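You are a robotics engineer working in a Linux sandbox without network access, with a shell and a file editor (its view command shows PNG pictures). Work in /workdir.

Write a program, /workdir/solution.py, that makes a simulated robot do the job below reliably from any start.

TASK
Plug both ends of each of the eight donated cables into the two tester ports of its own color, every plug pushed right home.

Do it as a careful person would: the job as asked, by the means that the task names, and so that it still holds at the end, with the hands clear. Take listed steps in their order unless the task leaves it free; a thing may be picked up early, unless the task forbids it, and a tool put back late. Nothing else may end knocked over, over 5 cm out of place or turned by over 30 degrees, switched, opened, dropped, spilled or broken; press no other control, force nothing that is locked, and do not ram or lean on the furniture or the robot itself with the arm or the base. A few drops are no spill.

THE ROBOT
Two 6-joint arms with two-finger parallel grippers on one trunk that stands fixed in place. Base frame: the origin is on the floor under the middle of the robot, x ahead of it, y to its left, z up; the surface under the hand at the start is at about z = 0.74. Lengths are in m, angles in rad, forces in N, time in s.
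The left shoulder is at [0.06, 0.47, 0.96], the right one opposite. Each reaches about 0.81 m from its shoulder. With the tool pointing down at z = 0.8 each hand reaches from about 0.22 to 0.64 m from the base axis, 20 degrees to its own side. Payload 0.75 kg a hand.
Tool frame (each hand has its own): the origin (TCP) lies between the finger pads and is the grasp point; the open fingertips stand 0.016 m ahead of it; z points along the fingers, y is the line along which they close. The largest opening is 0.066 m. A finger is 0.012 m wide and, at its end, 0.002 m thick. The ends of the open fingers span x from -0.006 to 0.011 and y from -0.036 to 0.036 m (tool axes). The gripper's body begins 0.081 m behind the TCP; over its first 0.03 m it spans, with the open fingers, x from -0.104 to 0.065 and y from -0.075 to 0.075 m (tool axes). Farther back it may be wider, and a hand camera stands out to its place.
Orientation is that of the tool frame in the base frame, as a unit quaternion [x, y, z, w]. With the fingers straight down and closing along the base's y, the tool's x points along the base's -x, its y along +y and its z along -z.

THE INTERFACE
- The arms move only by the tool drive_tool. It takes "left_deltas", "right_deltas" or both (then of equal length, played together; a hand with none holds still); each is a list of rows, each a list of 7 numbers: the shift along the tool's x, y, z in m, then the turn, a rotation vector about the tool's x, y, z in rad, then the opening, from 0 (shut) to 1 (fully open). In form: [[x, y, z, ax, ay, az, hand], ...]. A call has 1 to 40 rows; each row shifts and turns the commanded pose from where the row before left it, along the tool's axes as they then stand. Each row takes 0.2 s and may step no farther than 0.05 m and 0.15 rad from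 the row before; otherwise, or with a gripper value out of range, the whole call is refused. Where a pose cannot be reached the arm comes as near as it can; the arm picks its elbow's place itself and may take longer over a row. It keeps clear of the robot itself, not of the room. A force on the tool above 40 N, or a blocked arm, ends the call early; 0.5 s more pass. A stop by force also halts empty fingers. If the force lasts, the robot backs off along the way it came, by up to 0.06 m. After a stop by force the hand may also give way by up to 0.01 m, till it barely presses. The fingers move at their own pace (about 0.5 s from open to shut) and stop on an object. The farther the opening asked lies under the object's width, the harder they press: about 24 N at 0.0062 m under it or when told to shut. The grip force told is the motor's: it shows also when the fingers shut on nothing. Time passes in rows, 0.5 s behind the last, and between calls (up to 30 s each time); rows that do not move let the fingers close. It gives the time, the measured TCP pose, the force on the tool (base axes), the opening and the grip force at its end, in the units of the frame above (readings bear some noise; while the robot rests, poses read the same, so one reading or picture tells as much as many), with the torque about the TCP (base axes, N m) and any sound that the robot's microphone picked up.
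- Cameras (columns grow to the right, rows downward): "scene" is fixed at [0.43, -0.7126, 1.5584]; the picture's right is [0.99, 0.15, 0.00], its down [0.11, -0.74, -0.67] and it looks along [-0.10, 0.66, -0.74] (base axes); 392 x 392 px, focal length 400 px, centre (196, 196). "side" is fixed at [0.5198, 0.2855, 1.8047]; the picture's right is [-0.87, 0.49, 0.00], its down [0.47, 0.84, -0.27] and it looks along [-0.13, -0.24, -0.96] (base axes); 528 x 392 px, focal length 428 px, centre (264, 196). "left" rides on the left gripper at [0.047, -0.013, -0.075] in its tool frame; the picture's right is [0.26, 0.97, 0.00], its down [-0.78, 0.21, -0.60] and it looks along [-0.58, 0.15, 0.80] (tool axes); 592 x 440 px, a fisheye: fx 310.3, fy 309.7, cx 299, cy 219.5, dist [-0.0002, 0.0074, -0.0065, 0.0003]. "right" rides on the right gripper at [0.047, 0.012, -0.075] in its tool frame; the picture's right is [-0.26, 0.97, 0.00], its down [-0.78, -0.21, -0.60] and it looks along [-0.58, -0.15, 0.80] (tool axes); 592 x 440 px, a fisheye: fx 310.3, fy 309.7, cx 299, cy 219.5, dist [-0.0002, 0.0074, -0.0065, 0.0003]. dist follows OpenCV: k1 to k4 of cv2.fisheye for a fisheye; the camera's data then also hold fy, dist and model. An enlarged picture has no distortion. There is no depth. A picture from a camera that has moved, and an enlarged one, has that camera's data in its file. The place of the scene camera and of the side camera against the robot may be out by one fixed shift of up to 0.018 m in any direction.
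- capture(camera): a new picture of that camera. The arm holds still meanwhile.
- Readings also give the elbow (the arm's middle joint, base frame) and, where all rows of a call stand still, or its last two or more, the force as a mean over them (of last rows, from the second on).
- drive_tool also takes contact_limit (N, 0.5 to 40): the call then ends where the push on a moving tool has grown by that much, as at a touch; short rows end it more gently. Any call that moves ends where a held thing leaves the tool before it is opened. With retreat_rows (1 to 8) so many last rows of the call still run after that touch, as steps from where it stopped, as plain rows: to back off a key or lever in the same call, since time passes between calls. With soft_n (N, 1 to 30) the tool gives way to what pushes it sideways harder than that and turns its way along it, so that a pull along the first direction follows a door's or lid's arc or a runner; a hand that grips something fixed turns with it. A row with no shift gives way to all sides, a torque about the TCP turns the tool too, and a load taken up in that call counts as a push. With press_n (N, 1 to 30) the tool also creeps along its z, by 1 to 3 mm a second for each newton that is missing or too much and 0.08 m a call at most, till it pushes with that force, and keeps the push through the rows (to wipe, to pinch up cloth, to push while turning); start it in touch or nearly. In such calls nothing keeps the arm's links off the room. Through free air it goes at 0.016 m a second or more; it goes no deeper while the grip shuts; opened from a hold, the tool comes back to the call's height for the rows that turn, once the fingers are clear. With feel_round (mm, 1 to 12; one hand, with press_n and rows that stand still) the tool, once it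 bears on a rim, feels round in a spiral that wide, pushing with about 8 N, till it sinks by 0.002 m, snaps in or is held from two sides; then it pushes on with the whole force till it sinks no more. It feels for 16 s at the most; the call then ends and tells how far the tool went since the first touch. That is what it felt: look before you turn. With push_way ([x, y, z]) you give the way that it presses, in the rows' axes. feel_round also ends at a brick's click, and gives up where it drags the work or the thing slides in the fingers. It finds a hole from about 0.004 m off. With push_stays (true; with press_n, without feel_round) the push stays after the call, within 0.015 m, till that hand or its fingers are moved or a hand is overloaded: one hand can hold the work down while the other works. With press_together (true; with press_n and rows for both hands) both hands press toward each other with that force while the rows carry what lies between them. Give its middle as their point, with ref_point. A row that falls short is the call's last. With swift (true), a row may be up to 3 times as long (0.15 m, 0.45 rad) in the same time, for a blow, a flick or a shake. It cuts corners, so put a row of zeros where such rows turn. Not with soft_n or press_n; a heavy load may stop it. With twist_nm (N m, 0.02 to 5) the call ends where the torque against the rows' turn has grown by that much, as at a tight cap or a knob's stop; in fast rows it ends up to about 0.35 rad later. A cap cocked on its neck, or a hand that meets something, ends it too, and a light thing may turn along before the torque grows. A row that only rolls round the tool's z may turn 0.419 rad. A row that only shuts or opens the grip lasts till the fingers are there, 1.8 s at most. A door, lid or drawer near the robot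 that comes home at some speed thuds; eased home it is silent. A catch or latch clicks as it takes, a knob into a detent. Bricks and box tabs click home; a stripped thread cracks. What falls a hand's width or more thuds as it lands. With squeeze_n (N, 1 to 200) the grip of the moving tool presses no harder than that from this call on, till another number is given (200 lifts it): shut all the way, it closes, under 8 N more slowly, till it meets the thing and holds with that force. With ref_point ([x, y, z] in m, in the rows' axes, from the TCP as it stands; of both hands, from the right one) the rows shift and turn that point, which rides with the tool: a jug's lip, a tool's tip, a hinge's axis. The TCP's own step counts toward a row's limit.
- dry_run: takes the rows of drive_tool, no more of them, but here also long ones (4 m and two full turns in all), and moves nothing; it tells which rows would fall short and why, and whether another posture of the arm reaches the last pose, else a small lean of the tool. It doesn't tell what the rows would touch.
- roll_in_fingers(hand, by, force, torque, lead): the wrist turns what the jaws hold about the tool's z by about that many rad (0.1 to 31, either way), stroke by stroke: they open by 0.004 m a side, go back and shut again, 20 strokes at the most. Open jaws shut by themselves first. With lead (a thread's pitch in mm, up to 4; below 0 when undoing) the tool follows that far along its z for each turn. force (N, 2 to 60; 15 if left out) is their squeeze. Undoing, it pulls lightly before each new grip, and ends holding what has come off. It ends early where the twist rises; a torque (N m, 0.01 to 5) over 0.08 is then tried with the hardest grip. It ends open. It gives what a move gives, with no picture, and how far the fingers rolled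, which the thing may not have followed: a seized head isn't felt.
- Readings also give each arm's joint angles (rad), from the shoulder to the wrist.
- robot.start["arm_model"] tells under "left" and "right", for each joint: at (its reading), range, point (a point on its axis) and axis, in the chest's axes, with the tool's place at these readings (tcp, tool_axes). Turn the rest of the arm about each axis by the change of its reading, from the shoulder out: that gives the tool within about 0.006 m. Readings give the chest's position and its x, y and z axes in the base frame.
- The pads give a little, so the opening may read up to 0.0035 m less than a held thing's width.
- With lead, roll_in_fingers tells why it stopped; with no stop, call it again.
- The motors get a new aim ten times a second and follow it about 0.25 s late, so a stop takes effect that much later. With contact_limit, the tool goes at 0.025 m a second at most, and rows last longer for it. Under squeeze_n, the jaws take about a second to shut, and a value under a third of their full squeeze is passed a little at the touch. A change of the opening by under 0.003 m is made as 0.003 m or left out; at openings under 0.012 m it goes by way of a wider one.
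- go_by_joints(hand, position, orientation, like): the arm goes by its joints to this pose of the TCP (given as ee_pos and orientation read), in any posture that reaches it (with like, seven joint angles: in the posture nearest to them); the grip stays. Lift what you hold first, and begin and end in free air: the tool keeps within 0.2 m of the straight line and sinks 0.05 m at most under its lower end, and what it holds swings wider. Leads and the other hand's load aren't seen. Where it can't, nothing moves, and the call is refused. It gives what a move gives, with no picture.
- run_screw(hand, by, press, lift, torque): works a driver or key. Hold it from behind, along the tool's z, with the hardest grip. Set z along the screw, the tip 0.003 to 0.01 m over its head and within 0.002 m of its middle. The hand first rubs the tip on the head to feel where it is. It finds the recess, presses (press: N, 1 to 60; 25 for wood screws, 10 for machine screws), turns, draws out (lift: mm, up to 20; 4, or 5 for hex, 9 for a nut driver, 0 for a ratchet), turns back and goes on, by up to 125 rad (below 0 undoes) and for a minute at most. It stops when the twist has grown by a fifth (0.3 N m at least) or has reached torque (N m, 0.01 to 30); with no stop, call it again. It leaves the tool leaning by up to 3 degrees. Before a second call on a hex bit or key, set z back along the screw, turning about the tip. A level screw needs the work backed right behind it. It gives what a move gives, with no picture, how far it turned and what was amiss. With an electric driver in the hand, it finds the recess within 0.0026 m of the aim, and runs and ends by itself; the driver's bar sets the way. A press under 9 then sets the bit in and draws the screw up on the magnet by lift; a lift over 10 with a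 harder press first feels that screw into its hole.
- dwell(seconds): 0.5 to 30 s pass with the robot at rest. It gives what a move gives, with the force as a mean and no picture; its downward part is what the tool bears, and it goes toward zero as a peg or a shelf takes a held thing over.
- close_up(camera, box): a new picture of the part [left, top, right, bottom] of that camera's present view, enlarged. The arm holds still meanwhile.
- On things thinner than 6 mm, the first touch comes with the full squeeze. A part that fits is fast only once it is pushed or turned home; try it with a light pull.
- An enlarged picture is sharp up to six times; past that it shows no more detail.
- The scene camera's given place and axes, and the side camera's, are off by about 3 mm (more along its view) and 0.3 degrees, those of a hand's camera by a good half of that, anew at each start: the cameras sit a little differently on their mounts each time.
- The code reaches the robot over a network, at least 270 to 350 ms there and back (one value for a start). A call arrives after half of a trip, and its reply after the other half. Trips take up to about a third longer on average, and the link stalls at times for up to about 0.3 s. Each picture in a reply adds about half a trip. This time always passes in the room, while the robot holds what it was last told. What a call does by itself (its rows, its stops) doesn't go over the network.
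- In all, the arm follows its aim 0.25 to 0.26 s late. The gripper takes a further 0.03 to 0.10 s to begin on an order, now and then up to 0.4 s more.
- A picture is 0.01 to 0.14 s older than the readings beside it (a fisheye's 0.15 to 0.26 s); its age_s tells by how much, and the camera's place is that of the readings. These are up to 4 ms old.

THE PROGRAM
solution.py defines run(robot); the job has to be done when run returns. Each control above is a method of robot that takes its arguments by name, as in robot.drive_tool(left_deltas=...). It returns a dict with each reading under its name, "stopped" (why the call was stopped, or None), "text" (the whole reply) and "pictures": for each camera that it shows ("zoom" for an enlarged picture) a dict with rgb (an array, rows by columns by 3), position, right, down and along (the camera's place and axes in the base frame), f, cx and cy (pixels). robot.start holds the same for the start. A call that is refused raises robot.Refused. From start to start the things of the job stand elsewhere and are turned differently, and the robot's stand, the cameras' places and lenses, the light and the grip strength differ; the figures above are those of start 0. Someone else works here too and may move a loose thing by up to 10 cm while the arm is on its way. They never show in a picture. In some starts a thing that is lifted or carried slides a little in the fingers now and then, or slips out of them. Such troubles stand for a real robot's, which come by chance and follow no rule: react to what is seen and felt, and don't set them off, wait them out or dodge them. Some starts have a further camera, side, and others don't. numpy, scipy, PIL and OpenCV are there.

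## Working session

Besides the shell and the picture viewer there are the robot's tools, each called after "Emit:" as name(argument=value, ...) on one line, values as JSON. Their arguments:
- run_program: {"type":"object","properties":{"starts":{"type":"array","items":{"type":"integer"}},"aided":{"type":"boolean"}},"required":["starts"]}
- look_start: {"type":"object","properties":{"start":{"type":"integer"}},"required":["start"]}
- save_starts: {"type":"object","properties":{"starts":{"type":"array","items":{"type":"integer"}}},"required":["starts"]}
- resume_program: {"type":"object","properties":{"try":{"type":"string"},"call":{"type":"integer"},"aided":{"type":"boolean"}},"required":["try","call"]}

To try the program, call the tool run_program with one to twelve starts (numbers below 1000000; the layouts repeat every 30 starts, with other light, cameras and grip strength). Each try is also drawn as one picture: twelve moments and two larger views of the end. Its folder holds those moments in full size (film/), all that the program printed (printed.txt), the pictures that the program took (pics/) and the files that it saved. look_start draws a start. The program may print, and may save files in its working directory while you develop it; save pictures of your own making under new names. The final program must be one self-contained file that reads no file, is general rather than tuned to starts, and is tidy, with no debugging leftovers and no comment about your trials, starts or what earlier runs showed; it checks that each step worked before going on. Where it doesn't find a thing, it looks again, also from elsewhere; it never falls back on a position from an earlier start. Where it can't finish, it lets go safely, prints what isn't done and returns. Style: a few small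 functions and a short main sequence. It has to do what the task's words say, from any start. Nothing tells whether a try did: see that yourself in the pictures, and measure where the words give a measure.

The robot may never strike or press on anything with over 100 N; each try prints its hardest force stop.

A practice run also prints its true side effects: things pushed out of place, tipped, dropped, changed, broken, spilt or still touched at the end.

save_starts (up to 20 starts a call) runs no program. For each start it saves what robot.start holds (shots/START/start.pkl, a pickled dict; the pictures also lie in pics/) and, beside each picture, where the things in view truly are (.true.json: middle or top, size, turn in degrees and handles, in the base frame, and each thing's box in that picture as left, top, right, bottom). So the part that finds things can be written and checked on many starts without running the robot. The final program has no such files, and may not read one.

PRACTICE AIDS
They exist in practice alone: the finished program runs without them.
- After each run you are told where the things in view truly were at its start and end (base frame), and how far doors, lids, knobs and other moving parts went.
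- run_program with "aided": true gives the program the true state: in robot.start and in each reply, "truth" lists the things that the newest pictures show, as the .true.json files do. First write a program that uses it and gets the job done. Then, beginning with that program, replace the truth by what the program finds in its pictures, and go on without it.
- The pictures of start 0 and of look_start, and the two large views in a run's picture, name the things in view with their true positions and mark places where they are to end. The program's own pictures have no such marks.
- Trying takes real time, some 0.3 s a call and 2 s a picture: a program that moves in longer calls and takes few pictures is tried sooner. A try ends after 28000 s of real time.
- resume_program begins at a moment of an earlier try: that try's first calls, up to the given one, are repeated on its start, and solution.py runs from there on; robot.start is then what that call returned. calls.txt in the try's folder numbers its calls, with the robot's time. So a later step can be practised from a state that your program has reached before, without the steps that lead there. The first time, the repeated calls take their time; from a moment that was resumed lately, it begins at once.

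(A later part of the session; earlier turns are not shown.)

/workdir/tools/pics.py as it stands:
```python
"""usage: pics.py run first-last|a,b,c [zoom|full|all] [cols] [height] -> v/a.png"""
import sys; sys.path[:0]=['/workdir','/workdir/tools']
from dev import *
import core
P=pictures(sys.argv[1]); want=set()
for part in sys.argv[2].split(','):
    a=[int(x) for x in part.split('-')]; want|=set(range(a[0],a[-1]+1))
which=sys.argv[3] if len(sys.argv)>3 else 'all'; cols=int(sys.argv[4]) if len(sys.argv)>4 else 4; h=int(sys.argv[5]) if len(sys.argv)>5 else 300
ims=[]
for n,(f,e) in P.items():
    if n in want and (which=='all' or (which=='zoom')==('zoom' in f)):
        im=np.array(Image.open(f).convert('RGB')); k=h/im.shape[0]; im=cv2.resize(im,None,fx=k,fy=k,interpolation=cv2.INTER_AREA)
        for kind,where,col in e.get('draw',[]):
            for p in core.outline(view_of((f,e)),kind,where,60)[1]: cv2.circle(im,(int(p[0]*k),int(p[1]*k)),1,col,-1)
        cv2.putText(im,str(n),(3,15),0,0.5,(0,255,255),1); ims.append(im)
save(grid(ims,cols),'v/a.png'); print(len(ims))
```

Emit:
run_program(starts=[0,2,3,8,1,5])

```text
start 0: the program ran to its end; ended at 1692 s after 1012 calls; force stops 0; side effects: none; picture: runs/021_start0/film.png
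truly, at the start (base frame, m): red cable middle [0.286, 0.201, 0.743]; red plug middle [0.386, 0.23, 0.745], turned -86.0 degrees; red plug middle [0.382, 0.185, 0.745], turned -86.0 degrees; blue cable middle [0.327, 0.289, 0.743]; blue plug middle [0.396, 0.358, 0.747], turned -58.0 degrees; blue plug middle [0.425, 0.323, 0.747], turned -58.0 degrees; yellow cable middle [0.35, 0.147, 0.743]; yellow plug middle [0.447, 0.177, 0.746], turned -85.0 degrees; yellow plug middle [0.445, 0.132, 0.746], turned -85.0 degrees; green cable middle [0.306, -0.05, 0.743]; green plug middle [0.4, -0.025, 0.746], turned -88.0 degrees; green plug middle [0.408, -0.069, 0.746], turned -88.0 degrees; orange cable middle [0.302, 0.032, 0.743]; orange plug middle [0.41, 0.058, 0.747], turned -87.0 degrees; orange plug middle [0.406, 0.013, 0.747], turned -87.0 degrees; white cable middle [0.296, -0.175, 0.743]
truly, at the end (base frame, m): red cable middle [0.385, 0.297, 0.769]; red plug middle [0.479, 0.317, 0.791], turned -90.0 degrees; red plug middle [0.478, 0.275, 0.791], turned -97.0 degrees; blue cable middle [0.386, 0.208, 0.773]; blue plug middle [0.481, 0.227, 0.792], turned -90.0 degrees; blue plug middle [0.482, 0.183, 0.792], turned -90.0 degrees; yellow cable middle [0.396, 0.105, 0.776]; yellow plug middle [0.482, 0.138, 0.792], turned -90.0 degrees; yellow plug middle [0.483, 0.093, 0.792], turned -90.0 degrees; green cable middle [0.333, 0.029, 0.755]; green plug middle [0.476, 0.046, 0.79], turned -86.0 degrees; green plug middle [0.288, -0.09, 0.746], turned -151.0 degrees; orange cable middle [0.191, 0.026, 0.742]; orange plug middle [0.291, 0.076, 0.747], turned -73.0 degrees; orange plug middle [0.286, 0.059, 0.747], turned -57.0 degrees; white cable middle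 [0.388, -0.153, 0.776]

start 2: the program ran to its end; ended at 2119 s after 1317 calls; force stops 0; side effects: none; picture: runs/021_start2/film.png
truly, at the start (base frame, m): red cable middle [0.394, 0.255, 0.743]; red plug middle [0.497, 0.263, 0.745], turned -98.0 degrees; red plug middle [0.484, 0.219, 0.745], turned -98.0 degrees; blue cable middle [0.322, 0.341, 0.743]; blue plug middle [0.417, 0.365, 0.747], turned -89.0 degrees; blue plug middle [0.423, 0.32, 0.747], turned -89.0 degrees; yellow cable middle [0.357, 0.163, 0.743]; yellow plug middle [0.458, 0.18, 0.746], turned -93.0 degrees; yellow plug middle [0.45, 0.136, 0.746], turned -93.0 degrees; green cable middle [0.368, -0.016, 0.743]; green plug middle [0.463, 0.007, 0.746], turned -90.0 degrees; green plug middle [0.468, -0.038, 0.746], turned -90.0 degrees; orange cable middle [0.313, 0.058, 0.743]; orange plug middle [0.424, 0.094, 0.747], turned -78.0 degrees; orange plug middle [0.411, 0.056, 0.747], turned -76.0 degrees; white cable middle [0.366, -0.118, 0.743]
truly, at the end (base frame, m): red cable middle [0.436, 0.347, 0.77]; red plug middle [0.53, 0.367, 0.792], turned -90.0 degrees; red plug middle [0.529, 0.322, 0.792], turned -90.0 degrees; blue cable middle [0.437, 0.258, 0.771]; blue plug middle [0.531, 0.277, 0.792], turned -90.0 degrees; blue plug middle [0.532, 0.232, 0.792], turned -90.0 degrees; yellow cable middle [0.438, 0.164, 0.774]; yellow plug middle [0.533, 0.188, 0.792], turned -90.0 degrees; yellow plug middle [0.532, 0.143, 0.792], turned -90.0 degrees; green cable middle [0.435, 0.077, 0.772]; green plug middle [0.53, 0.098, 0.792], turned -91.0 degrees; green plug middle [0.53, 0.053, 0.792], turned -91.0 degrees; orange cable middle [0.439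, -0.027, 0.773]; orange plug middle [0.541, 0.008, 0.792], turned -91.0 degrees; orange plug middle [0.541, -0.038, 0.792], turned -90.0 degrees; white cable middle [0.438, -0.115, 0.769]

start 3: the program ran to its end; ended at 1964 s after 1262 calls; force stops 1, the hardest at 40 N; side effects: none; picture: runs/021_start3/film.png
truly, at the start (base frame, m): red cable middle [0.329, 0.213, 0.743]; red plug middle [0.433, 0.222, 0.745], turned -97.0 degrees; red plug middle [0.42, 0.178, 0.745], turned -97.0 degrees; blue cable middle [0.344, 0.341, 0.743]; blue plug middle [0.441, 0.355, 0.747], turned -95.0 degrees; blue plug middle [0.443, 0.31, 0.747], turned -95.0 degrees; yellow cable middle [0.323, 0.099, 0.743]; yellow plug middle [0.417, 0.139, 0.746], turned -79.0 degrees; yellow plug middle [0.419, 0.093, 0.746], turned -79.0 degrees; green cable middle [0.285, -0.054, 0.743]; green plug middle [0.384, -0.058, 0.746], turned -106.0 degrees; green plug middle [0.375, -0.103, 0.746], turned -107.0 degrees; orange cable middle [0.27, 0.019, 0.743]; orange plug middle [0.379, 0.038, 0.747], turned -90.0 degrees; orange plug middle [0.373, -0.007, 0.747], turned -92.0 degrees; white cable middle [0.356, -0.161, 0.743]
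truly, at the end (base frame, m): red cable middle [0.446, 0.243, 0.791]; red plug middle [0.48, 0.317, 0.792], turned -89.0 degrees; red plug middle [0.478, 0.273, 0.791], turned -92.0 degrees; blue cable middle [0.387, 0.212, 0.772]; blue plug middle [0.482, 0.228, 0.792], turned -91.0 degrees; blue plug middle [0.482, 0.183, 0.792], turned -90.0 degrees; yellow cable middle [0.388, 0.115, 0.775]; yellow plug middle [0.482, 0.138, 0.792], turned -90.0 degrees; yellow plug middle [0.483, 0.092, 0.792], turned -89.0 degrees; green cable middle [0.385, 0.028, 0.772]; green plug middle [0.48, 0.048, 0.792], turned -90.0 degrees; green plug middle [0.48, 0.003, 0.792], turned -90.0 degrees; orange cable middle [0.199, 0.03, 0.743]; orange plug middle [0.3, 0.085, 0.748], turned -68.0 degrees; orange plug middle [0.297, 0.05, 0.748], turned -64.0 degrees; white cable middle [0.388, -0.153, 0.774]

start 8: the program ran to its end; ended at 2129 s after 1257 calls; force stops 0; side effects: none; picture: runs/021_start8/film.png
truly, at the start (base frame, m): red cable middle [0.305, 0.165, 0.743]; red plug middle [0.408, 0.17, 0.745], turned -100.0 degrees; red plug middle [0.394, 0.127, 0.745], turned -100.0 degrees; blue cable middle [0.263, 0.275, 0.743]; blue plug middle [0.36, 0.28, 0.747], turned -100.0 degrees; blue plug middle [0.358, 0.235, 0.747], turned -100.0 degrees; yellow cable middle [0.306, 0.073, 0.743]; yellow plug middle [0.406, 0.091, 0.746], turned -92.0 degrees; yellow plug middle [0.398, 0.046, 0.746], turned -92.0 degrees; green cable middle [0.335, -0.122, 0.743]; green plug middle [0.427, -0.088, 0.746], turned -83.0 degrees; green plug middle [0.438, -0.132, 0.746], turned -83.0 degrees; orange cable middle [0.318, -0.003, 0.743]; orange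 plug middle [0.429, 0.007, 0.747], turned -97.0 degrees; orange plug middle [0.418, -0.037, 0.747], turned -97.0 degrees; white cable middle [0.341, -0.228, 0.743]
truly, at the end (base frame, m): red cable middle [0.385, 0.243, 0.769]; red plug middle [0.48, 0.267, 0.792], turned -90.0 degrees; red plug middle [0.479, 0.223, 0.792], turned -90.0 degrees; blue cable middle [0.341, 0.179, 0.759]; blue plug middle [0.482, 0.178, 0.792], turned -92.0 degrees; blue plug middle [0.301, 0.074, 0.747], turned -137.0 degrees; yellow cable middle [0.388, 0.064, 0.775]; yellow plug middle [0.483, 0.088, 0.792], turned -90.0 degrees; yellow plug middle [0.483, 0.043, 0.792], turned -90.0 degrees; green cable middle [0.385, -0.024, 0.771]; green plug middle [0.479, -0.003, 0.792], turned -89.0 degrees; green plug middle [0.48, -0.048, 0.791], turned -90.0 degrees; orange cable middle [0.336, -0.153, 0.758]; orange plug middle [0.194, -0.08, 0.748], turned 58.0 degrees; orange plug middle [0.491, -0.137, 0.792], turned -90.0 degrees; white cable middle [0.389, -0.2, 0.771]

start 1: the program ran to its end; ended at 1775 s after 1061 calls; force stops 1, the hardest at 49 N; side effects: none; picture: runs/021_start1/film.png
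truly, at the start (base frame, m): red cable middle [0.306, 0.306, 0.743]; red plug middle [0.401, 0.262, 0.745], turned -129.0 degrees; red plug middle [0.366, 0.231, 0.745], turned -125.0 degrees; blue cable middle [0.291, 0.316, 0.746]; blue plug middle [0.357, 0.388, 0.747], turned -57.0 degrees; blue plug middle [0.388, 0.353, 0.747], turned -57.0 degrees; yellow cable middle [0.342, 0.173, 0.743]; yellow plug middle [0.439, 0.204, 0.746], turned -85.0 degrees; yellow plug middle [0.437, 0.158, 0.746], turned -85.0 degrees; green cable middle [0.351, -0.038, 0.743]; green plug middle [0.443, -0.039, 0.746], turned -94.0 degrees; green plug middle [0.445, -0.085, 0.746], turned -94.0 degrees; orange cable middle [0.298, 0.098, 0.743]; orange plug middle [0.41, 0.106, 0.747], turned -97.0 degrees; orange plug middle [0.398, 0.062, 0.747], turned -97.0 degrees; white cable middle [0.282, -0.088, 0.743]
truly, at the end (base frame, m): red cable middle [0.387, 0.33, 0.77]; red plug middle [0.479, 0.367, 0.791], turned -89.0 degrees; red plug middle [0.479, 0.322, 0.792], turned -90.0 degrees; blue cable middle [0.376, 0.298, 0.765]; blue plug middle [0.382, 0.219, 0.753], turned 175.0 degrees; blue plug middle [0.482, 0.278, 0.792], turned -90.0 degrees; yellow cable middle [0.388, 0.164, 0.775]; yellow plug middle [0.483, 0.188, 0.792], turned -90.0 degrees; yellow plug middle [0.483, 0.143, 0.792], turned -90.0 degrees; green cable middle [0.389, 0.095, 0.773]; green plug middle [0.48, 0.098, 0.792], turned -91.0 degrees; green plug middle [0.48, 0.052, 0.792], turned -89.0 degrees; orange cable middle [0.188, 0.087, 0.742]; orange plug middle [0.296, 0.114, 0.747], turned -86.0 degrees; orange plug middle [0.287, 0.098, 0.747], turned -69.0 degrees; white cable middle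 [0.388, -0.106, 0.775]

start 5: the program ran to its end; ended at 1965 s after 1193 calls; force stops 0; side effects: none; picture: runs/021_start5/film.png
truly, at the start (base frame, m): red cable middle [0.398, 0.251, 0.75]; red plug middle [0.497, 0.227, 0.745], turned -115.0 degrees; red plug middle [0.472, 0.189, 0.745], turned -115.0 degrees; blue cable middle [0.326, 0.214, 0.744]; blue plug middle [0.386, 0.291, 0.747], turned -51.0 degrees; blue plug middle [0.418, 0.259, 0.747], turned -53.0 degrees; yellow cable middle [0.36, 0.154, 0.744]; yellow plug middle [0.459, 0.131, 0.746], turned -112.0 degrees; yellow plug middle [0.438, 0.099, 0.746], turned -111.0 degrees; green cable middle [0.393, -0.093, 0.743]; green plug middle [0.49, -0.1, 0.746], turned -106.0 degrees; green plug middle [0.483, -0.145, 0.746], turned -106.0 degrees; orange cable middle [0.323, 0.026, 0.743]; orange plug middle [0.433, 0.043, 0.747], turned -93.0 degrees; orange plug middle [0.425, -0.002, 0.747], turned -93.0 degrees; white cable middle [0.319, -0.174, 0.744]
truly, at the end (base frame, m): red cable middle [0.434, 0.294, 0.779]; red plug middle [0.529, 0.317, 0.792], turned -90.0 degrees; red plug middle [0.529, 0.272, 0.792], turned -90.0 degrees; blue cable middle [0.455, 0.17, 0.775]; blue plug middle [0.532, 0.183, 0.792], turned -91.0 degrees; blue plug middle [0.532, 0.227, 0.792], turned -90.0 degrees; yellow cable middle [0.441, 0.134, 0.778]; yellow plug middle [0.532, 0.138, 0.792], turned -90.0 degrees; yellow plug middle [0.533, 0.093, 0.791], turned -89.0 degrees; green cable middle [0.436, 0.034, 0.773]; green plug middle [0.53, 0.048, 0.792], turned -91.0 degrees; green plug middle [0.53, 0.003, 0.793], turned -91.0 degrees; orange cable middle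 [0.238, 0.027, 0.742]; orange plug middle [0.339, 0.075, 0.747], turned -73.0 degrees; orange plug middle [0.332, 0.057, 0.747], turned -61.0 degrees; white cable middle [0.438, -0.154, 0.775]
```

```bash
cd /workdir; for s in 0 2 3 8 1 5; do echo == $s; grep -E "SETBACK|MIRAGE|open:|cpu|recover|missed" runs/021_start$s/printed.txt | cut -c1-200 | uniq -c; done
```

```text
== 0
      1   SETBACK the plug doesn't show in the fingers
      1    missed by 13
      3   SETBACK the plug can't be found
      1    missed by 69
      1   SETBACK the arm fell short
      1    missed by 82
      1   recover the arm fell short
      1    missed by 83
      1   recover the arm fell short
      1    missed by 82
      1   recover the arm fell short
      1    missed by 96
      1   SETBACK the arm fell short
      1    missed by 18
      1    missed by 13
      1    missed by 24
      1    missed by 14
      1    missed by 16
      1    missed by 12
      1    missed by 27
      1   SETBACK the arm fell short
      1    missed by 19
      1    missed by 15
      1    missed by 13
      1   SETBACK the arm fell short
      1    missed by 31
      1    missed by 36
      1   SETBACK the arm fell short
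      1    missed by 34
      1    missed by 43
      1   SETBACK the arm fell short
      1    missed by 46
      1    missed by 16
      1    missed by 35
      1   SETBACK the arm fell short
      1    missed by 31
      1    missed by 39
      1   SETBACK the arm fell short
      1    missed by 39
      1 open: [Port(colour=0, side=-1), Port(colour=3, side=1), Port(colour=3, side=-1), Port(colour=4, side=1), Port(colour=4, side=-1)]
      1 cpu 79
== 2
      1    missed by 13
      1    missed by 16
      4   SETBACK the plug can't be found
      1    missed by 13
      2    missed by 12
      1    missed by 18
      1    missed by 15
      2    missed by 14
      1 open: [Port(colour=5, side=1), Port(colour=6, side=1)]
      1 cpu 83
== 3
      1    missed by 14
      4   SETBACK the plug can't be found
      1    missed by 13
      1    missed by 22
      1   SETBACK the arm fell short
      1    missed by 29
      1    missed by 63
      1    missed by 13
      1   SETBACK the arm fell short
      1    missed by 20
      1    missed by 22
      1    missed by 14
      1    missed by 35
      1   SETBACK stopped in row 3 (right hand): the force on the tool passed its limit at 40 N (the readings are from after the stop) (hand on the robot's body); the commanded pose is now the measured one
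      1    missed by 34
      1   SETBACK the arm fell short
      1    missed by 30
      1    missed by 35
      1   SETBACK the arm fell short
      1    missed by 31
      1    missed by 34
      1   SETBACK the arm fell short
      1    missed by 31
      1 open: [Port(colour=0, side=-1), Port(colour=4, side=1), Port(colour=4, side=-1), Port(colour=6, side=1)]
      1 cpu 83
== 8
      1    missed by 13
      1    missed by 19
      1   SETBACK the fingers don't hold the plug by its sides
      1    missed by 136
      1    missed by 19
      1   SETBACK the fingers don't hold the plug by its sides
      1    missed by 143
      1    missed by 20
      1   SETBACK the fingers don't hold the plug by its sides
      1    missed by 145
      1    missed by 22
      1   SETBACK the arm fell short
      1    missed by 22
      1    missed by 14
      1    missed by 17
      1    missed by 24
      1   SETBACK the arm fell short
      1    missed by 31
      1    missed by 70
      1   recover the arm fell short
      1    missed by 72
      1   recover the arm fell short
      1    missed by 81
      1   recover the arm fell short
      1    missed by 82
      1    missed by 148
      1   SETBACK the arm fell short
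      1    missed by 16
      1    missed by 17
      1    missed by 180
      1   SETBACK the arm fell short
      1    missed by 27
      1    missed by 28
      1    missed by 17
      1    missed by 221
      1   SETBACK the arm fell short
      1    missed by 63
      1    missed by 17
      2    missed by 13
      1    missed by 20
      1    missed by 15
      1    missed by 205
      1   SETBACK the arm fell short
      1    missed by 53
      1    missed by 15
      1 open: [Port(colour=1, side=-1), Port(colour=4, side=1), Port(colour=6, side=1), Port(colour=6, side=-1)]
      1 cpu 116
== 1
      1   SETBACK stopped in row 5 (left hand): the force on the tool passed its limit at 49 N (the readings are from after the stop); the commanded pose is now the measured one
      3   SETBACK the fingers don't hold the plug by its sides
      1    missed by 25
      1   SETBACK the arm fell short
      1    missed by 30
      1    missed by 63
      1   recover the arm fell short
      1    missed by 64
      1   recover the arm fell short
      1    missed by 84
      1   recover the arm fell short
      1    missed by 97
      1   SETBACK the arm fell short
      1    missed by 13
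      1    missed by 15
      2    missed by 18
      1    missed by 13
      1    missed by 81
      1   SETBACK the arm fell short
      1    missed by 12
      1   MIRAGE
      1    missed by 13
      1    missed by 34
      1   SETBACK the arm fell short
      1    missed by 34
      1   MIRAGE
      3   SETBACK the plug can't be found
      1 open: [Port(colour=1, side=-1), Port(colour=4, side=1), Port(colour=4, side=-1)]
      1 cpu 79
== 5
      1    missed by 15
      1    missed by 20
      1   SETBACK the arm fell short
      1    missed by 12
      1    missed by 36
      1   SETBACK the arm fell short
      1    missed by 14
      1    missed by 98
      1   recover the arm fell short
      1    missed by 103
      1    missed by 13
      1    missed by 16
      1    missed by 13
      1    missed by 15
      1    missed by 32
      1   SETBACK the arm fell short
      1    missed by 26
      1   recover the arm fell short
      1    missed by 14
      1    missed by 13
      1    missed by 16
      1    missed by 13
      1    missed by 15
      1    missed by 27
      1   SETBACK the arm fell short
      1    missed by 36
      1    missed by 21
      1    missed by 16
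      1    missed by 13
      1    missed by 14
      1    missed by 27
      1   SETBACK the arm fell short
      1    missed by 31
      1    missed by 15
      1    missed by 16
      1    missed by 25
      1    missed by 27
      1   SETBACK the arm fell short
      1    missed by 29
      1 open: [Port(colour=4, side=1), Port(colour=4, side=-1), Port(colour=7, side=-1)]
      1 cpu 67
```

View /workdir/runs/021_start2/film.png

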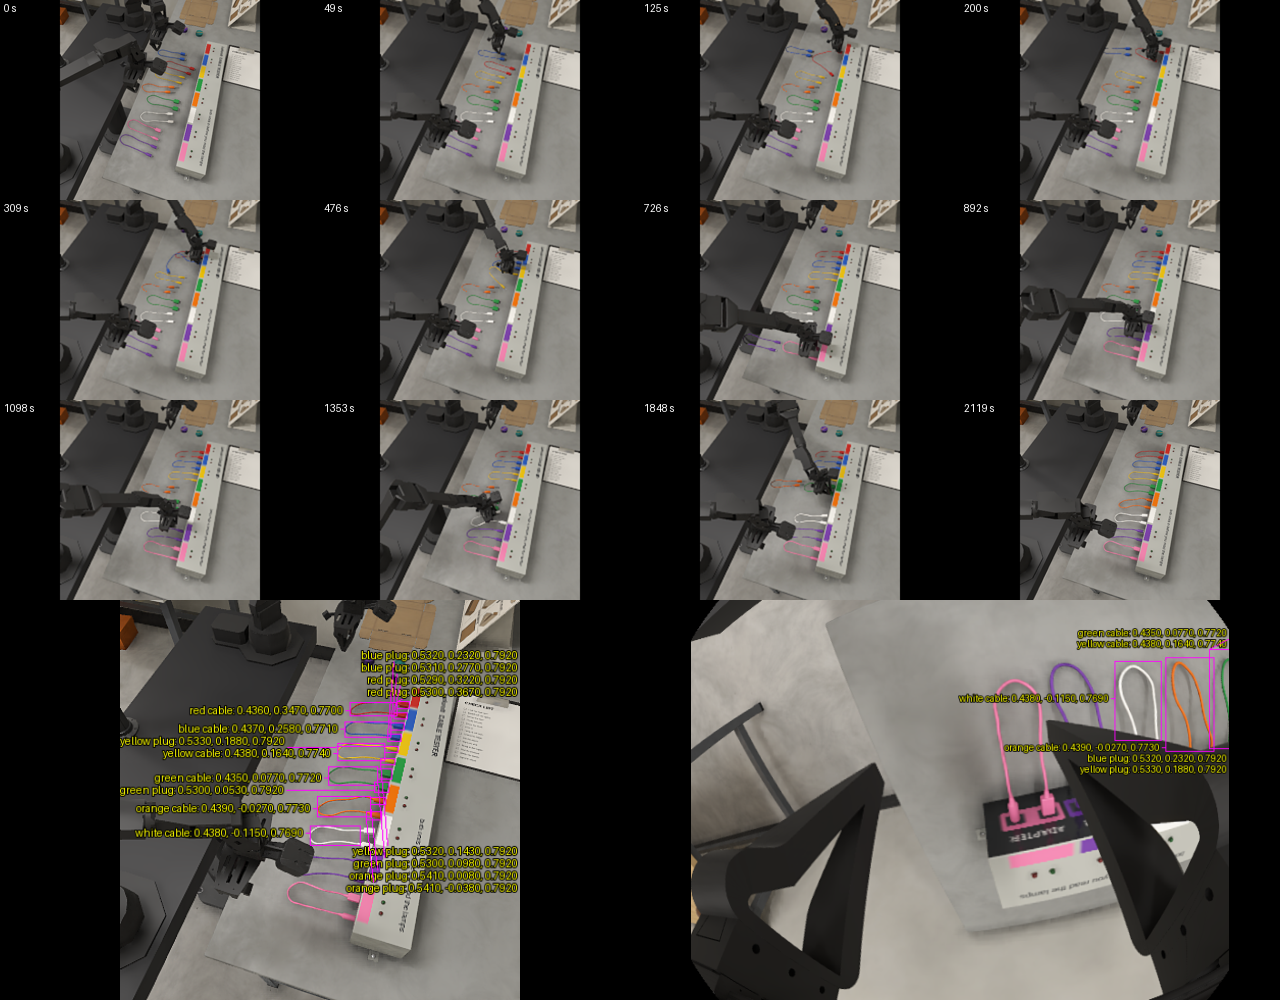

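```bash
cd /workdir && cat > tools/brief.py <<'E'
import sys,re,glob
f=sorted(glob.glob('/workdir/runs/%s*'%sys.argv[1]))[0]+'/printed.txt'
lo=int(sys.argv[2]) if len(sys.argv)>2 else 0; hi=int(sys.argv[3]) if len(sys.argv)>3 else 99999
skip=('fits','at grip','near') if len(sys.argv)<5 else ()
call=0
for l in open(f):
    l=l.rstrip()
    m=re.search(r'call (\d+) real',l)
    if m: call=int(m.group(1)); l=l[:l.index(' real')]
    if not l or not lo<=call<=hi or l.strip().startswith(skip): continue
    if l.startswith('  push') and skip:
        t=l.split()[1:]
        if len(t)>7: l='  push '+' '.join(t[:2]+['..%d..'%len(t)]+t[-4:])
    print(re.sub(r'\s+',' ',l).replace('[ ','[').replace('Port(colour=','P(').replace('side=','')[:260])
E
python3 tools/brief.py 021_start2 | grep -vE "^ ?(width|measure|inspect|survey)" | head -190
```

```text
red t=35 call 22
 clear blue
 to [-215. 292.5] left tilt 5 skew 0
red t=67 call 39
 clear blue
 to [-215. 337.5] left tilt 0 skew 0
red t=93 call 54
 insert P(0, 1) left effort 26 tilt 20 roll 0
 push 0.0,-0.1,0.3@0/7 1.0,0.2,0.3@0/10 ..11.. 4.6,0.3,0.2@7/23 6.1,0.4,0.2@8/17 9.2,0.4,0.4@8/18 SNAP
red t=144 call 91
 to [-155. 292.5] left tilt 14 skew 22
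red t=173 call 106
 insert P(0, -1) left effort 26 tilt 20 roll 0
 push 0.3,-0.9,0.5@0/8 0.3,-0.8,0.3@0/11 ..10.. 2.4,-0.1,0.3@7/22 3.9,0.2,0.5@9/20 6.5,0.0,0.3@9/22 SNAP
red t=225 call 142
 port 1 [0.1 0.2 -0. -0. 0. 0.1] share 0.28
 port -1 [0.3 0. -0.1 -0. -0. -0. ] share 0.27
blue t=227 call 145
 spread
 to [-222.5 180. ] left tilt 0 skew 0
blue t=258 call 161
 insert P(1, 1) left effort 26 tilt 20 roll 0
 push 1.6,0.5,-0.5@0/8 3.3,0.1,-0.1@0/9 ..13.. 9.7,-0.4,-0.4@6/17 11.6,-0.4,0.0@8/15 12.0,-0.4,-0.0@7/18 SNAP
blue t=316 call 200
 insert P(1, -1) left effort 27 tilt 20 roll 0
 push 1.2,0.0,-1.2@0/8 1.9,0.3,-0.9@0/8 ..19.. 9.3,0.5,-1.0@20/32 9.7,0.2,-1.0@21/36 13.5,0.3,-0.1@23/32 SNAP
blue t=382 call 244
 port 1 [-1.1 0.4 0. -0. -0. -0.1] share 0.28
 port -1 [-0.4 0.3 -0.1 -0. -0.1 -0. ] share 0.28
yellow t=384 call 247
 insert P(2, 1) left effort 28 tilt 29 roll 0
 push -0.6,-0.5,-0.4@0/9 -0.0,-0.5,-0.2@0/10 ..19.. 13.4,0.2,-0.2@13/22 14.6,0.3,-0.3@13/26 16.4,0.5,-0.2@13/24 no
 port 1 [-3.7 0.7 0.3 0. 0.1 -0.2] share 0.27
 port -1 [0. 0. 0. 0. 0. 0.] share 0.00
 press width 5.4 tilt 25
 push 10.7,-0.7,-1.3@0/10 10.7,-0.8,-1.4@1/12 ..14.. 11.2,-0.6,-2.4@21/31 11.3,-0.5,-2.3@23/32 15.2,0.3,-0.7@25/27 SNAP
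yellow t=488 call 318
 insert P(2, -1) left effort 29 tilt 29 roll 0
 push 0.2,-0.0,-0.4@0/5 0.2,-0.1,-0.5@0/14 ..18.. 10.4,0.3,-0.2@13/25 11.6,0.5,-0.2@15/26 13.8,0.5,-0.0@16/26 SNAP
yellow t=566 call 371
 port 1 [0.2 0.3 0.2 -0. 0.1 -0.2] share 0.26
 port -1 [-0.7 0.3 0.2 -0. 0.1 -0.1] share 0.28
pink t=568 call 374
 clear purple
 to [-215. -300.] right tilt 10 skew 0
pink t=597 call 390
 clear purple
 to [-215. -345.] right tilt 0 skew 0
pink t=622 call 405
 insert P(7, -1) right effort 26 tilt 20 roll 0
 push -0.0,0.2,-0.5@0/8 1.6,0.8,-0.5@0/9 ..15.. 8.1,1.0,-0.3@11/22 9.6,1.1,-0.5@12/23 11.0,1.3,-0.4@12/25 SNAP
pink t=678 call 445
 insert P(7, 1) right effort 26 tilt 25 roll 0
 push 0.7,1.0,0.6@0/9 1.2,1.2,0.5@0/12 ..13.. 5.3,1.0,-0.1@11/22 7.0,0.6,0.0@13/21 9.7,0.6,0.1@13/23 SNAP
pink t=734 call 483
 port 1 [0.7 0.2 0.1 -0. 0. -0.2] share 0.29
 port -1 [-0.6 0.2 0.1 -0. 0. -0.1] share 0.28
purple t=736 call 486
 spread
 to [-207.5 -157.5] right tilt 5 skew 0
purple t=764 call 501
 insert P(6, -1) right effort 27 tilt 25 roll 0
 push 1.0,0.1,-0.3@0/9 1.6,0.2,-0.4@0/11 ..14.. 8.6,0.6,0.3@11/21 10.5,0.7,0.4@11/19 13.2,0.7,1.0@11/20 SNAP
purple t=829 call 545
 insert P(6, 1) right effort 28 tilt 29 roll 0
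 push 0.2,0.4,0.1@0/9 1.5,0.7,0.2@0/12 ..16.. 10.3,0.9,-0.4@11/17 11.5,0.9,-0.5@11/22 12.6,1.1,-0.1@12/22 no
 port 1 [-3.2 0.8 0.3 0. 0.1 -0.4] share 0.28
 port -1 [-0.5 0.5 0.1 0. 0.1 -0. ] share 0.27
 press width 5.1 tilt 29
 push 7.3,1.1,-4.4@0/21 no
purple t=921 call 606
 port 1 [-4.7 0.7 0.1 0. 0. -0.5] share 0.28
 port -1 [-0.4 0.3 0.1 0. 0.1 0.1] share 0.27
 press width 5.1 tilt 25
 push 6.4,0.4,-3.2@0/18 6.5,0.7,-3.6@1/19 no
purple t=944 call 622
 port 1 [-4.7 1.1 0.1 0. 0. -0.5] share 0.28
 port -1 [0. 0.5 0.1 0. 0.1 0. ] share 0.27
 press width 5.1 tilt 25
 push 6.0,0.9,-4.0@0/19 no
purple t=963 call 636
 port 1 [-5.1 1.1 0.1 0. 0. -0.6] share 0.28
 port -1 [-0.2 0.4 0.1 0. 0.1 0. ] share 0.27
 press width 5.1 tilt 29
 push 5.9,1.1,-5.4@0/21 no
purple t=985 call 651
 port 1 [-5.5 0.7 0.1 0. 0. -0.5] share 0.28
 port -1 [-0.3 0.2 0.2 0. 0.1 0.1] share 0.27
 press width 5.1 tilt 29
 push 5.1,1.8,-5.1@0/21 no
purple t=1007 call 666
 port 1 [-6. 1. 0.1 -0. 0. -0.7] share 0.27
 port -1 [-0.6 0.2 0.1 0. 0.1 0.1] share 0.27
 press width 5.1 tilt 29
 push 4.1,1.6,-4.6@0/18 no
purple t=1028 call 681
 port 1 [-6.5 1.1 0. -0. 0. -0.8] share 0.27
 port -1 [-0.7 0.4 0.1 0. 0.1 0.1] share 0.28
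 press width 5.1 tilt 29
 push 5.3,1.4,-5.0@0/19 no
purple t=1048 call 695
 port 1 [-6.7 0.2 0. -0. -0. -0. ] share 0.28
 port -1 [-0.5 0.4 0.1 0. 0. -0. ] share 0.27
 press width 5.1 tilt 25
 push 5.8,1.8,-6.1@0/21 no
purple t=1068 call 709
 port 1 [-6.9 0.6 0. -0. -0. -0.4] share 0.27
 port -1 [-0.5 0.2 0.1 0. 0.1 0.1] share 0.27
 press width 5.1 tilt 25
 push 3.7,1.8,-6.6@0/17 no
purple t=1089 call 724
 port 1 [-7.6 1.3 -0. -0. -0. -0.9] share 0.28
 port -1 [-0.6 0.2 0.1 0. 0.1 0. ] share 0.28
 press width 0.0 tilt 25
purple t=1106 call 736
 port 1 [-7.9 0.9 -0. 0. -0. -0.6] share 0.27
 port -1 [-0.5 0.1 0.2 0. 0.1 0.1] share 0.28
 missed by 13
 press width 0.0 tilt 25
 missed by 16
purple t=1126 call 750
 port 1 [-7.5 -1.4 -0. -0. -0.1 1. ] share 0.26
 port -1 [-0.5 0.2 0.1 -0. 0. -0.1] share 0.27
 press width 0.0 tilt 25
purple t=1144 call 763
 port 1 [-8.8 0.2 -0.1 0. -0.1 0.1] share 0.28
 port -1 [-0.6 0.3 0.1 -0. 0. -0.1] share 0.28
 press width 0.0 tilt 29
purple t=1163 call 776
 port 1 [-8.9 -0.2 -0.1 0. -0.1 0.3] share 0.28
 port -1 [-0.8 0.3 0.1 -0. 0. -0. ] share 0.28
 press width 0.0 tilt 29
purple t=1181 call 789
 port 1 [-8.6 -0.1 -0.1 -0. -0. 0.2] share 0.26
 port -1 [-0.4 0.2 0.2 -0. 0. -0.1] share 0.28
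 press width 0.0 tilt 29
purple t=1200 call 802
 port 1 [-8.8 0. -0.1 -0. -0.1 0.2] share 0.27
 port -1 [-0.6 0.4 0.1 -0. 0. -0.1] share 0.27
 press width 0.0 tilt 29
purple t=1218 call 815
 port 1 [-8.8 -0.1 -0.1 0. -0.1 0.3] share 0.28
 port -1 [-0.7 0.4 0.1 -0. 0. -0.1] share 0.27
 press width 0.0 tilt 29
purple t=1237 call 828
 port 1 [-8.7 0. -0.1 -0. -0.1 0.2] share 0.28
 port -1 [-0.4 0.4 0.1 -0. 0. -0.1] share 0.28
 press width 0.0 tilt 29
white t=1254 call 840
 insert P(5, -1) right effort 29 tilt 45 roll 0
 push 0.2,1.4,0.1@0/5 0.5,1.5,0.1@0/10 0.7,1.7,-0.0@1/13 0.8,1.8,-0.2@3/14 1.0,1.6,-0.2@5/15 no
 felt [3.8 1. -0.8] False None ['the right tool went since the first touch: [0.0031, -0.0009, 0.0005]']
 push 3.6,0.8,-0.7@0/10 3.7,0.9,-0.8@2/12 ..8.. 3.9,1.0,-1.2@9/14 4.0,1.0,-1.3@11/15 6.2,0.9,-0.9@13/14 SNAP
white t=1332 call 880
 insert P(5, 1) right effort 32 tilt 40 roll 0
 push -1.0,0.2,-0.2@0/11 -0.8,0.4,-0.2@0/12 ..12.. 1.1,1.4,-0.3@5/11 1.2,1.4,-0.4@5/11 1.2,1.4,-0.4@5/13 no
 felt [2.9 1.6 -1.8] False None ['the right tool went since the first touch: [0.0018, -0.0024, -0.0003]']
 push 3.0,1.1,-1.9@0/19 3.0,1.2,-2.1@2/18 3.3,1.8,-3.5@4/12 3.4,1.8,-4.0@6/17 3.3,1.7,-4.6@8/13 3.6,1.7,-6.0@10/13 no
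 port 1 [0. 0. 0. 0. 0. 0.] share 0.00
 port -1 [-1.1 0. -0. 0. 0. 0.2] share 0.26
white t=1425 call 929
 SETBACK the plug can't be found
white t=1456 call 945
 port 1 [0. 0. 0. 0. 0. 0.] share 0.00
 port -1 [-0.9 0. -0. 0. 0. 0.3] share 0.27
 SETBACK the plug can't be found
white t=1492 call 964
 port 1 [0. 0. 0. 0. 0. 0.] share 0.00
 port -1 [-1. -0. 0. 0. 0. 0.3] share 0.28
 SETBACK the plug can't be found
white t=1527 call 983
 port 1 [0. 0. 0. 0. 0. 0.] share 0.00
 port -1 [-1.2 0. -0. 0. 0. 0.4] share 0.27
 SETBACK the plug can't be found
green t=1563 call 1002
 clear orange
 to [-215. 60.] left tilt 20 skew 0
green t=1606 call 1024
 clear orange
 to [-215. 22.5] left tilt 14 skew 0
green t=1647 call 1046
 insert P(3, 1) left effort 30 tilt 45 roll 0
 push 1.4,-0.0,0.5@0/9 1.5,-0.3,0.4@0/14 ..13.. 6.3,0.9,0.2@10/27 6.5,0.8,0.1@12/25 10.1,1.1,0.2@14/21 SNAP
 missed by 13
green t=1728 call 1097
 missed by 12
 insert P(3, -1) left effort 35 tilt 40 roll 0
 missed by 12
 push -0.2,-0.1,-0.3@0/11 0.9,-0.7,0.2@0/7 0.8,-0.6,0.1@0/11 0.9,-0.6,0.1@3/19 1.2,-0.6,-0.1@5/12 1.2,-0.5,-0.2@5/9 no
 felt [1. -6.9 0.3] False None ['the left tool went since the first touch: [0.0004, -0.0012, -0.001]']
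```

```bash
cd /workdir && python3 tools/brief.py 021_start2 1097 | head -70; python3 tools/pics.py 021_start2 580-625,905-946 all 5 300
```

```text
green t=1728 call 1097
 survey 4 gre(-62 -65 -45) ora(-206 71 7)
 missed by 12
 inspect video [-64.3 -63.2 5.9 0. -0. -44.9] share 0.95
 insert P(3, -1) left effort 35 tilt 40 roll 0
 width 19.8 of 21.0 along -2.0
 measure [0.5 1.2 -0.2 0.1 -0.4 -0. ] share 0.51
 missed by 12
 measure [0.4 -0.4 -0.1 0.1 -0.3 -0. ] share 0.52
 push -0.2,-0.1,-0.3@0/11 0.9,-0.7,0.2@0/7 0.8,-0.6,0.1@0/11 0.9,-0.6,0.1@3/19 1.2,-0.6,-0.1@5/12 1.2,-0.5,-0.2@5/9 no
 felt [1. -6.9 0.3] False None ['the left tool went since the first touch: [0.0004, -0.0012, -0.001]']
 push 0.3,-19.8,6.8@0/17 no
 missed by 18
 measure [-0.2 0.1 -0.3 0. -1.8 -0. ] share 0.52
 push 0.2,2.0,-1.1@0/11 1.4,0.1,-0.4@0/14 ..13.. 5.3,0.7,-0.8@10/25 5.8,0.7,-0.9@12/24 9.5,1.0,-0.7@14/20 SNAP
green t=1858 call 1165
 port 1 [-0.3 0.9 0.1 -0. -0. -0.3] share 0.32
 port -1 [0.6 1.1 -0.1 -0. -0. -0.4] share 0.38
orange t=1860 call 1168
 survey 2 ora(-211 52 22) ora(-206 82 15)
 inspect large jack [-214.3 51.4 7.4 0. -0. 21.4] share 0.93
 insert P(4, -1) right effort 34 tilt 45 roll 12
 width 13.4 of 14.7 along -2.0
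 measure [-0. 0.4 0.7 -0. -0.3 -0. ] share 0.42
 measure [-0.2 0.2 0.1 -0. -0.1 -0. ] share 0.47
 missed by 15
 push -0.3,0.3,0.0@0/10 1.3,0.1,0.3@0/12 ..28.. 26.2,0.9,0.3@17/21 28.1,0.7,0.4@17/21 29.7,0.8,0.6@16/25 SNAP
 missed by 14
orange t=1949 call 1224
 missed by 14
 survey 2 ora(-200 74 97)
 inspect large jack [-202.2 70.8 7.4 0. -0. 100.4] share 0.94
 insert P(4, 1) left effort 38 tilt 29 roll -24
 width 13.4 of 14.7 along -2.0
 measure [-0.8 0.7 0.3 -0. -0. -0. ] share 0.36
 measure [-0.2 0.3 0. -0. 1.4 -0. ] share 0.36
 push 0.0,0.1,0.2@0/12 0.5,-0.2,-0.1@0/13 ..27.. 29.9,0.5,-0.8@11/24 31.6,0.4,-0.7@11/23 32.6,0.8,-0.6@11/25 no
 port 1 [-5.2 0.8 0.4 -0. 0.1 -0.4] share 0.31
 port -1 [0.4 0.1 0.2 0. 0.1 0.2] share 0.27
 press width 5.1 tilt 45
 push 24.9,-0.4,-0.8@0/9 24.9,-0.4,-1.2@2/11 ..13.. 28.2,0.1,-0.9@18/21 28.6,-0.1,-1.0@17/23 30.6,0.3,-0.7@19/23 SNAP
orange t=2105 call 1312
 port 1 [-0.1 0.6 0.4 0. 0.1 -0.3] share 0.29
 port -1 [0.2 0.1 0.3 0. 0.1 0.2] share 0.28
open: [P(5, 1), P(6, 1)]
cpu 83
16
```

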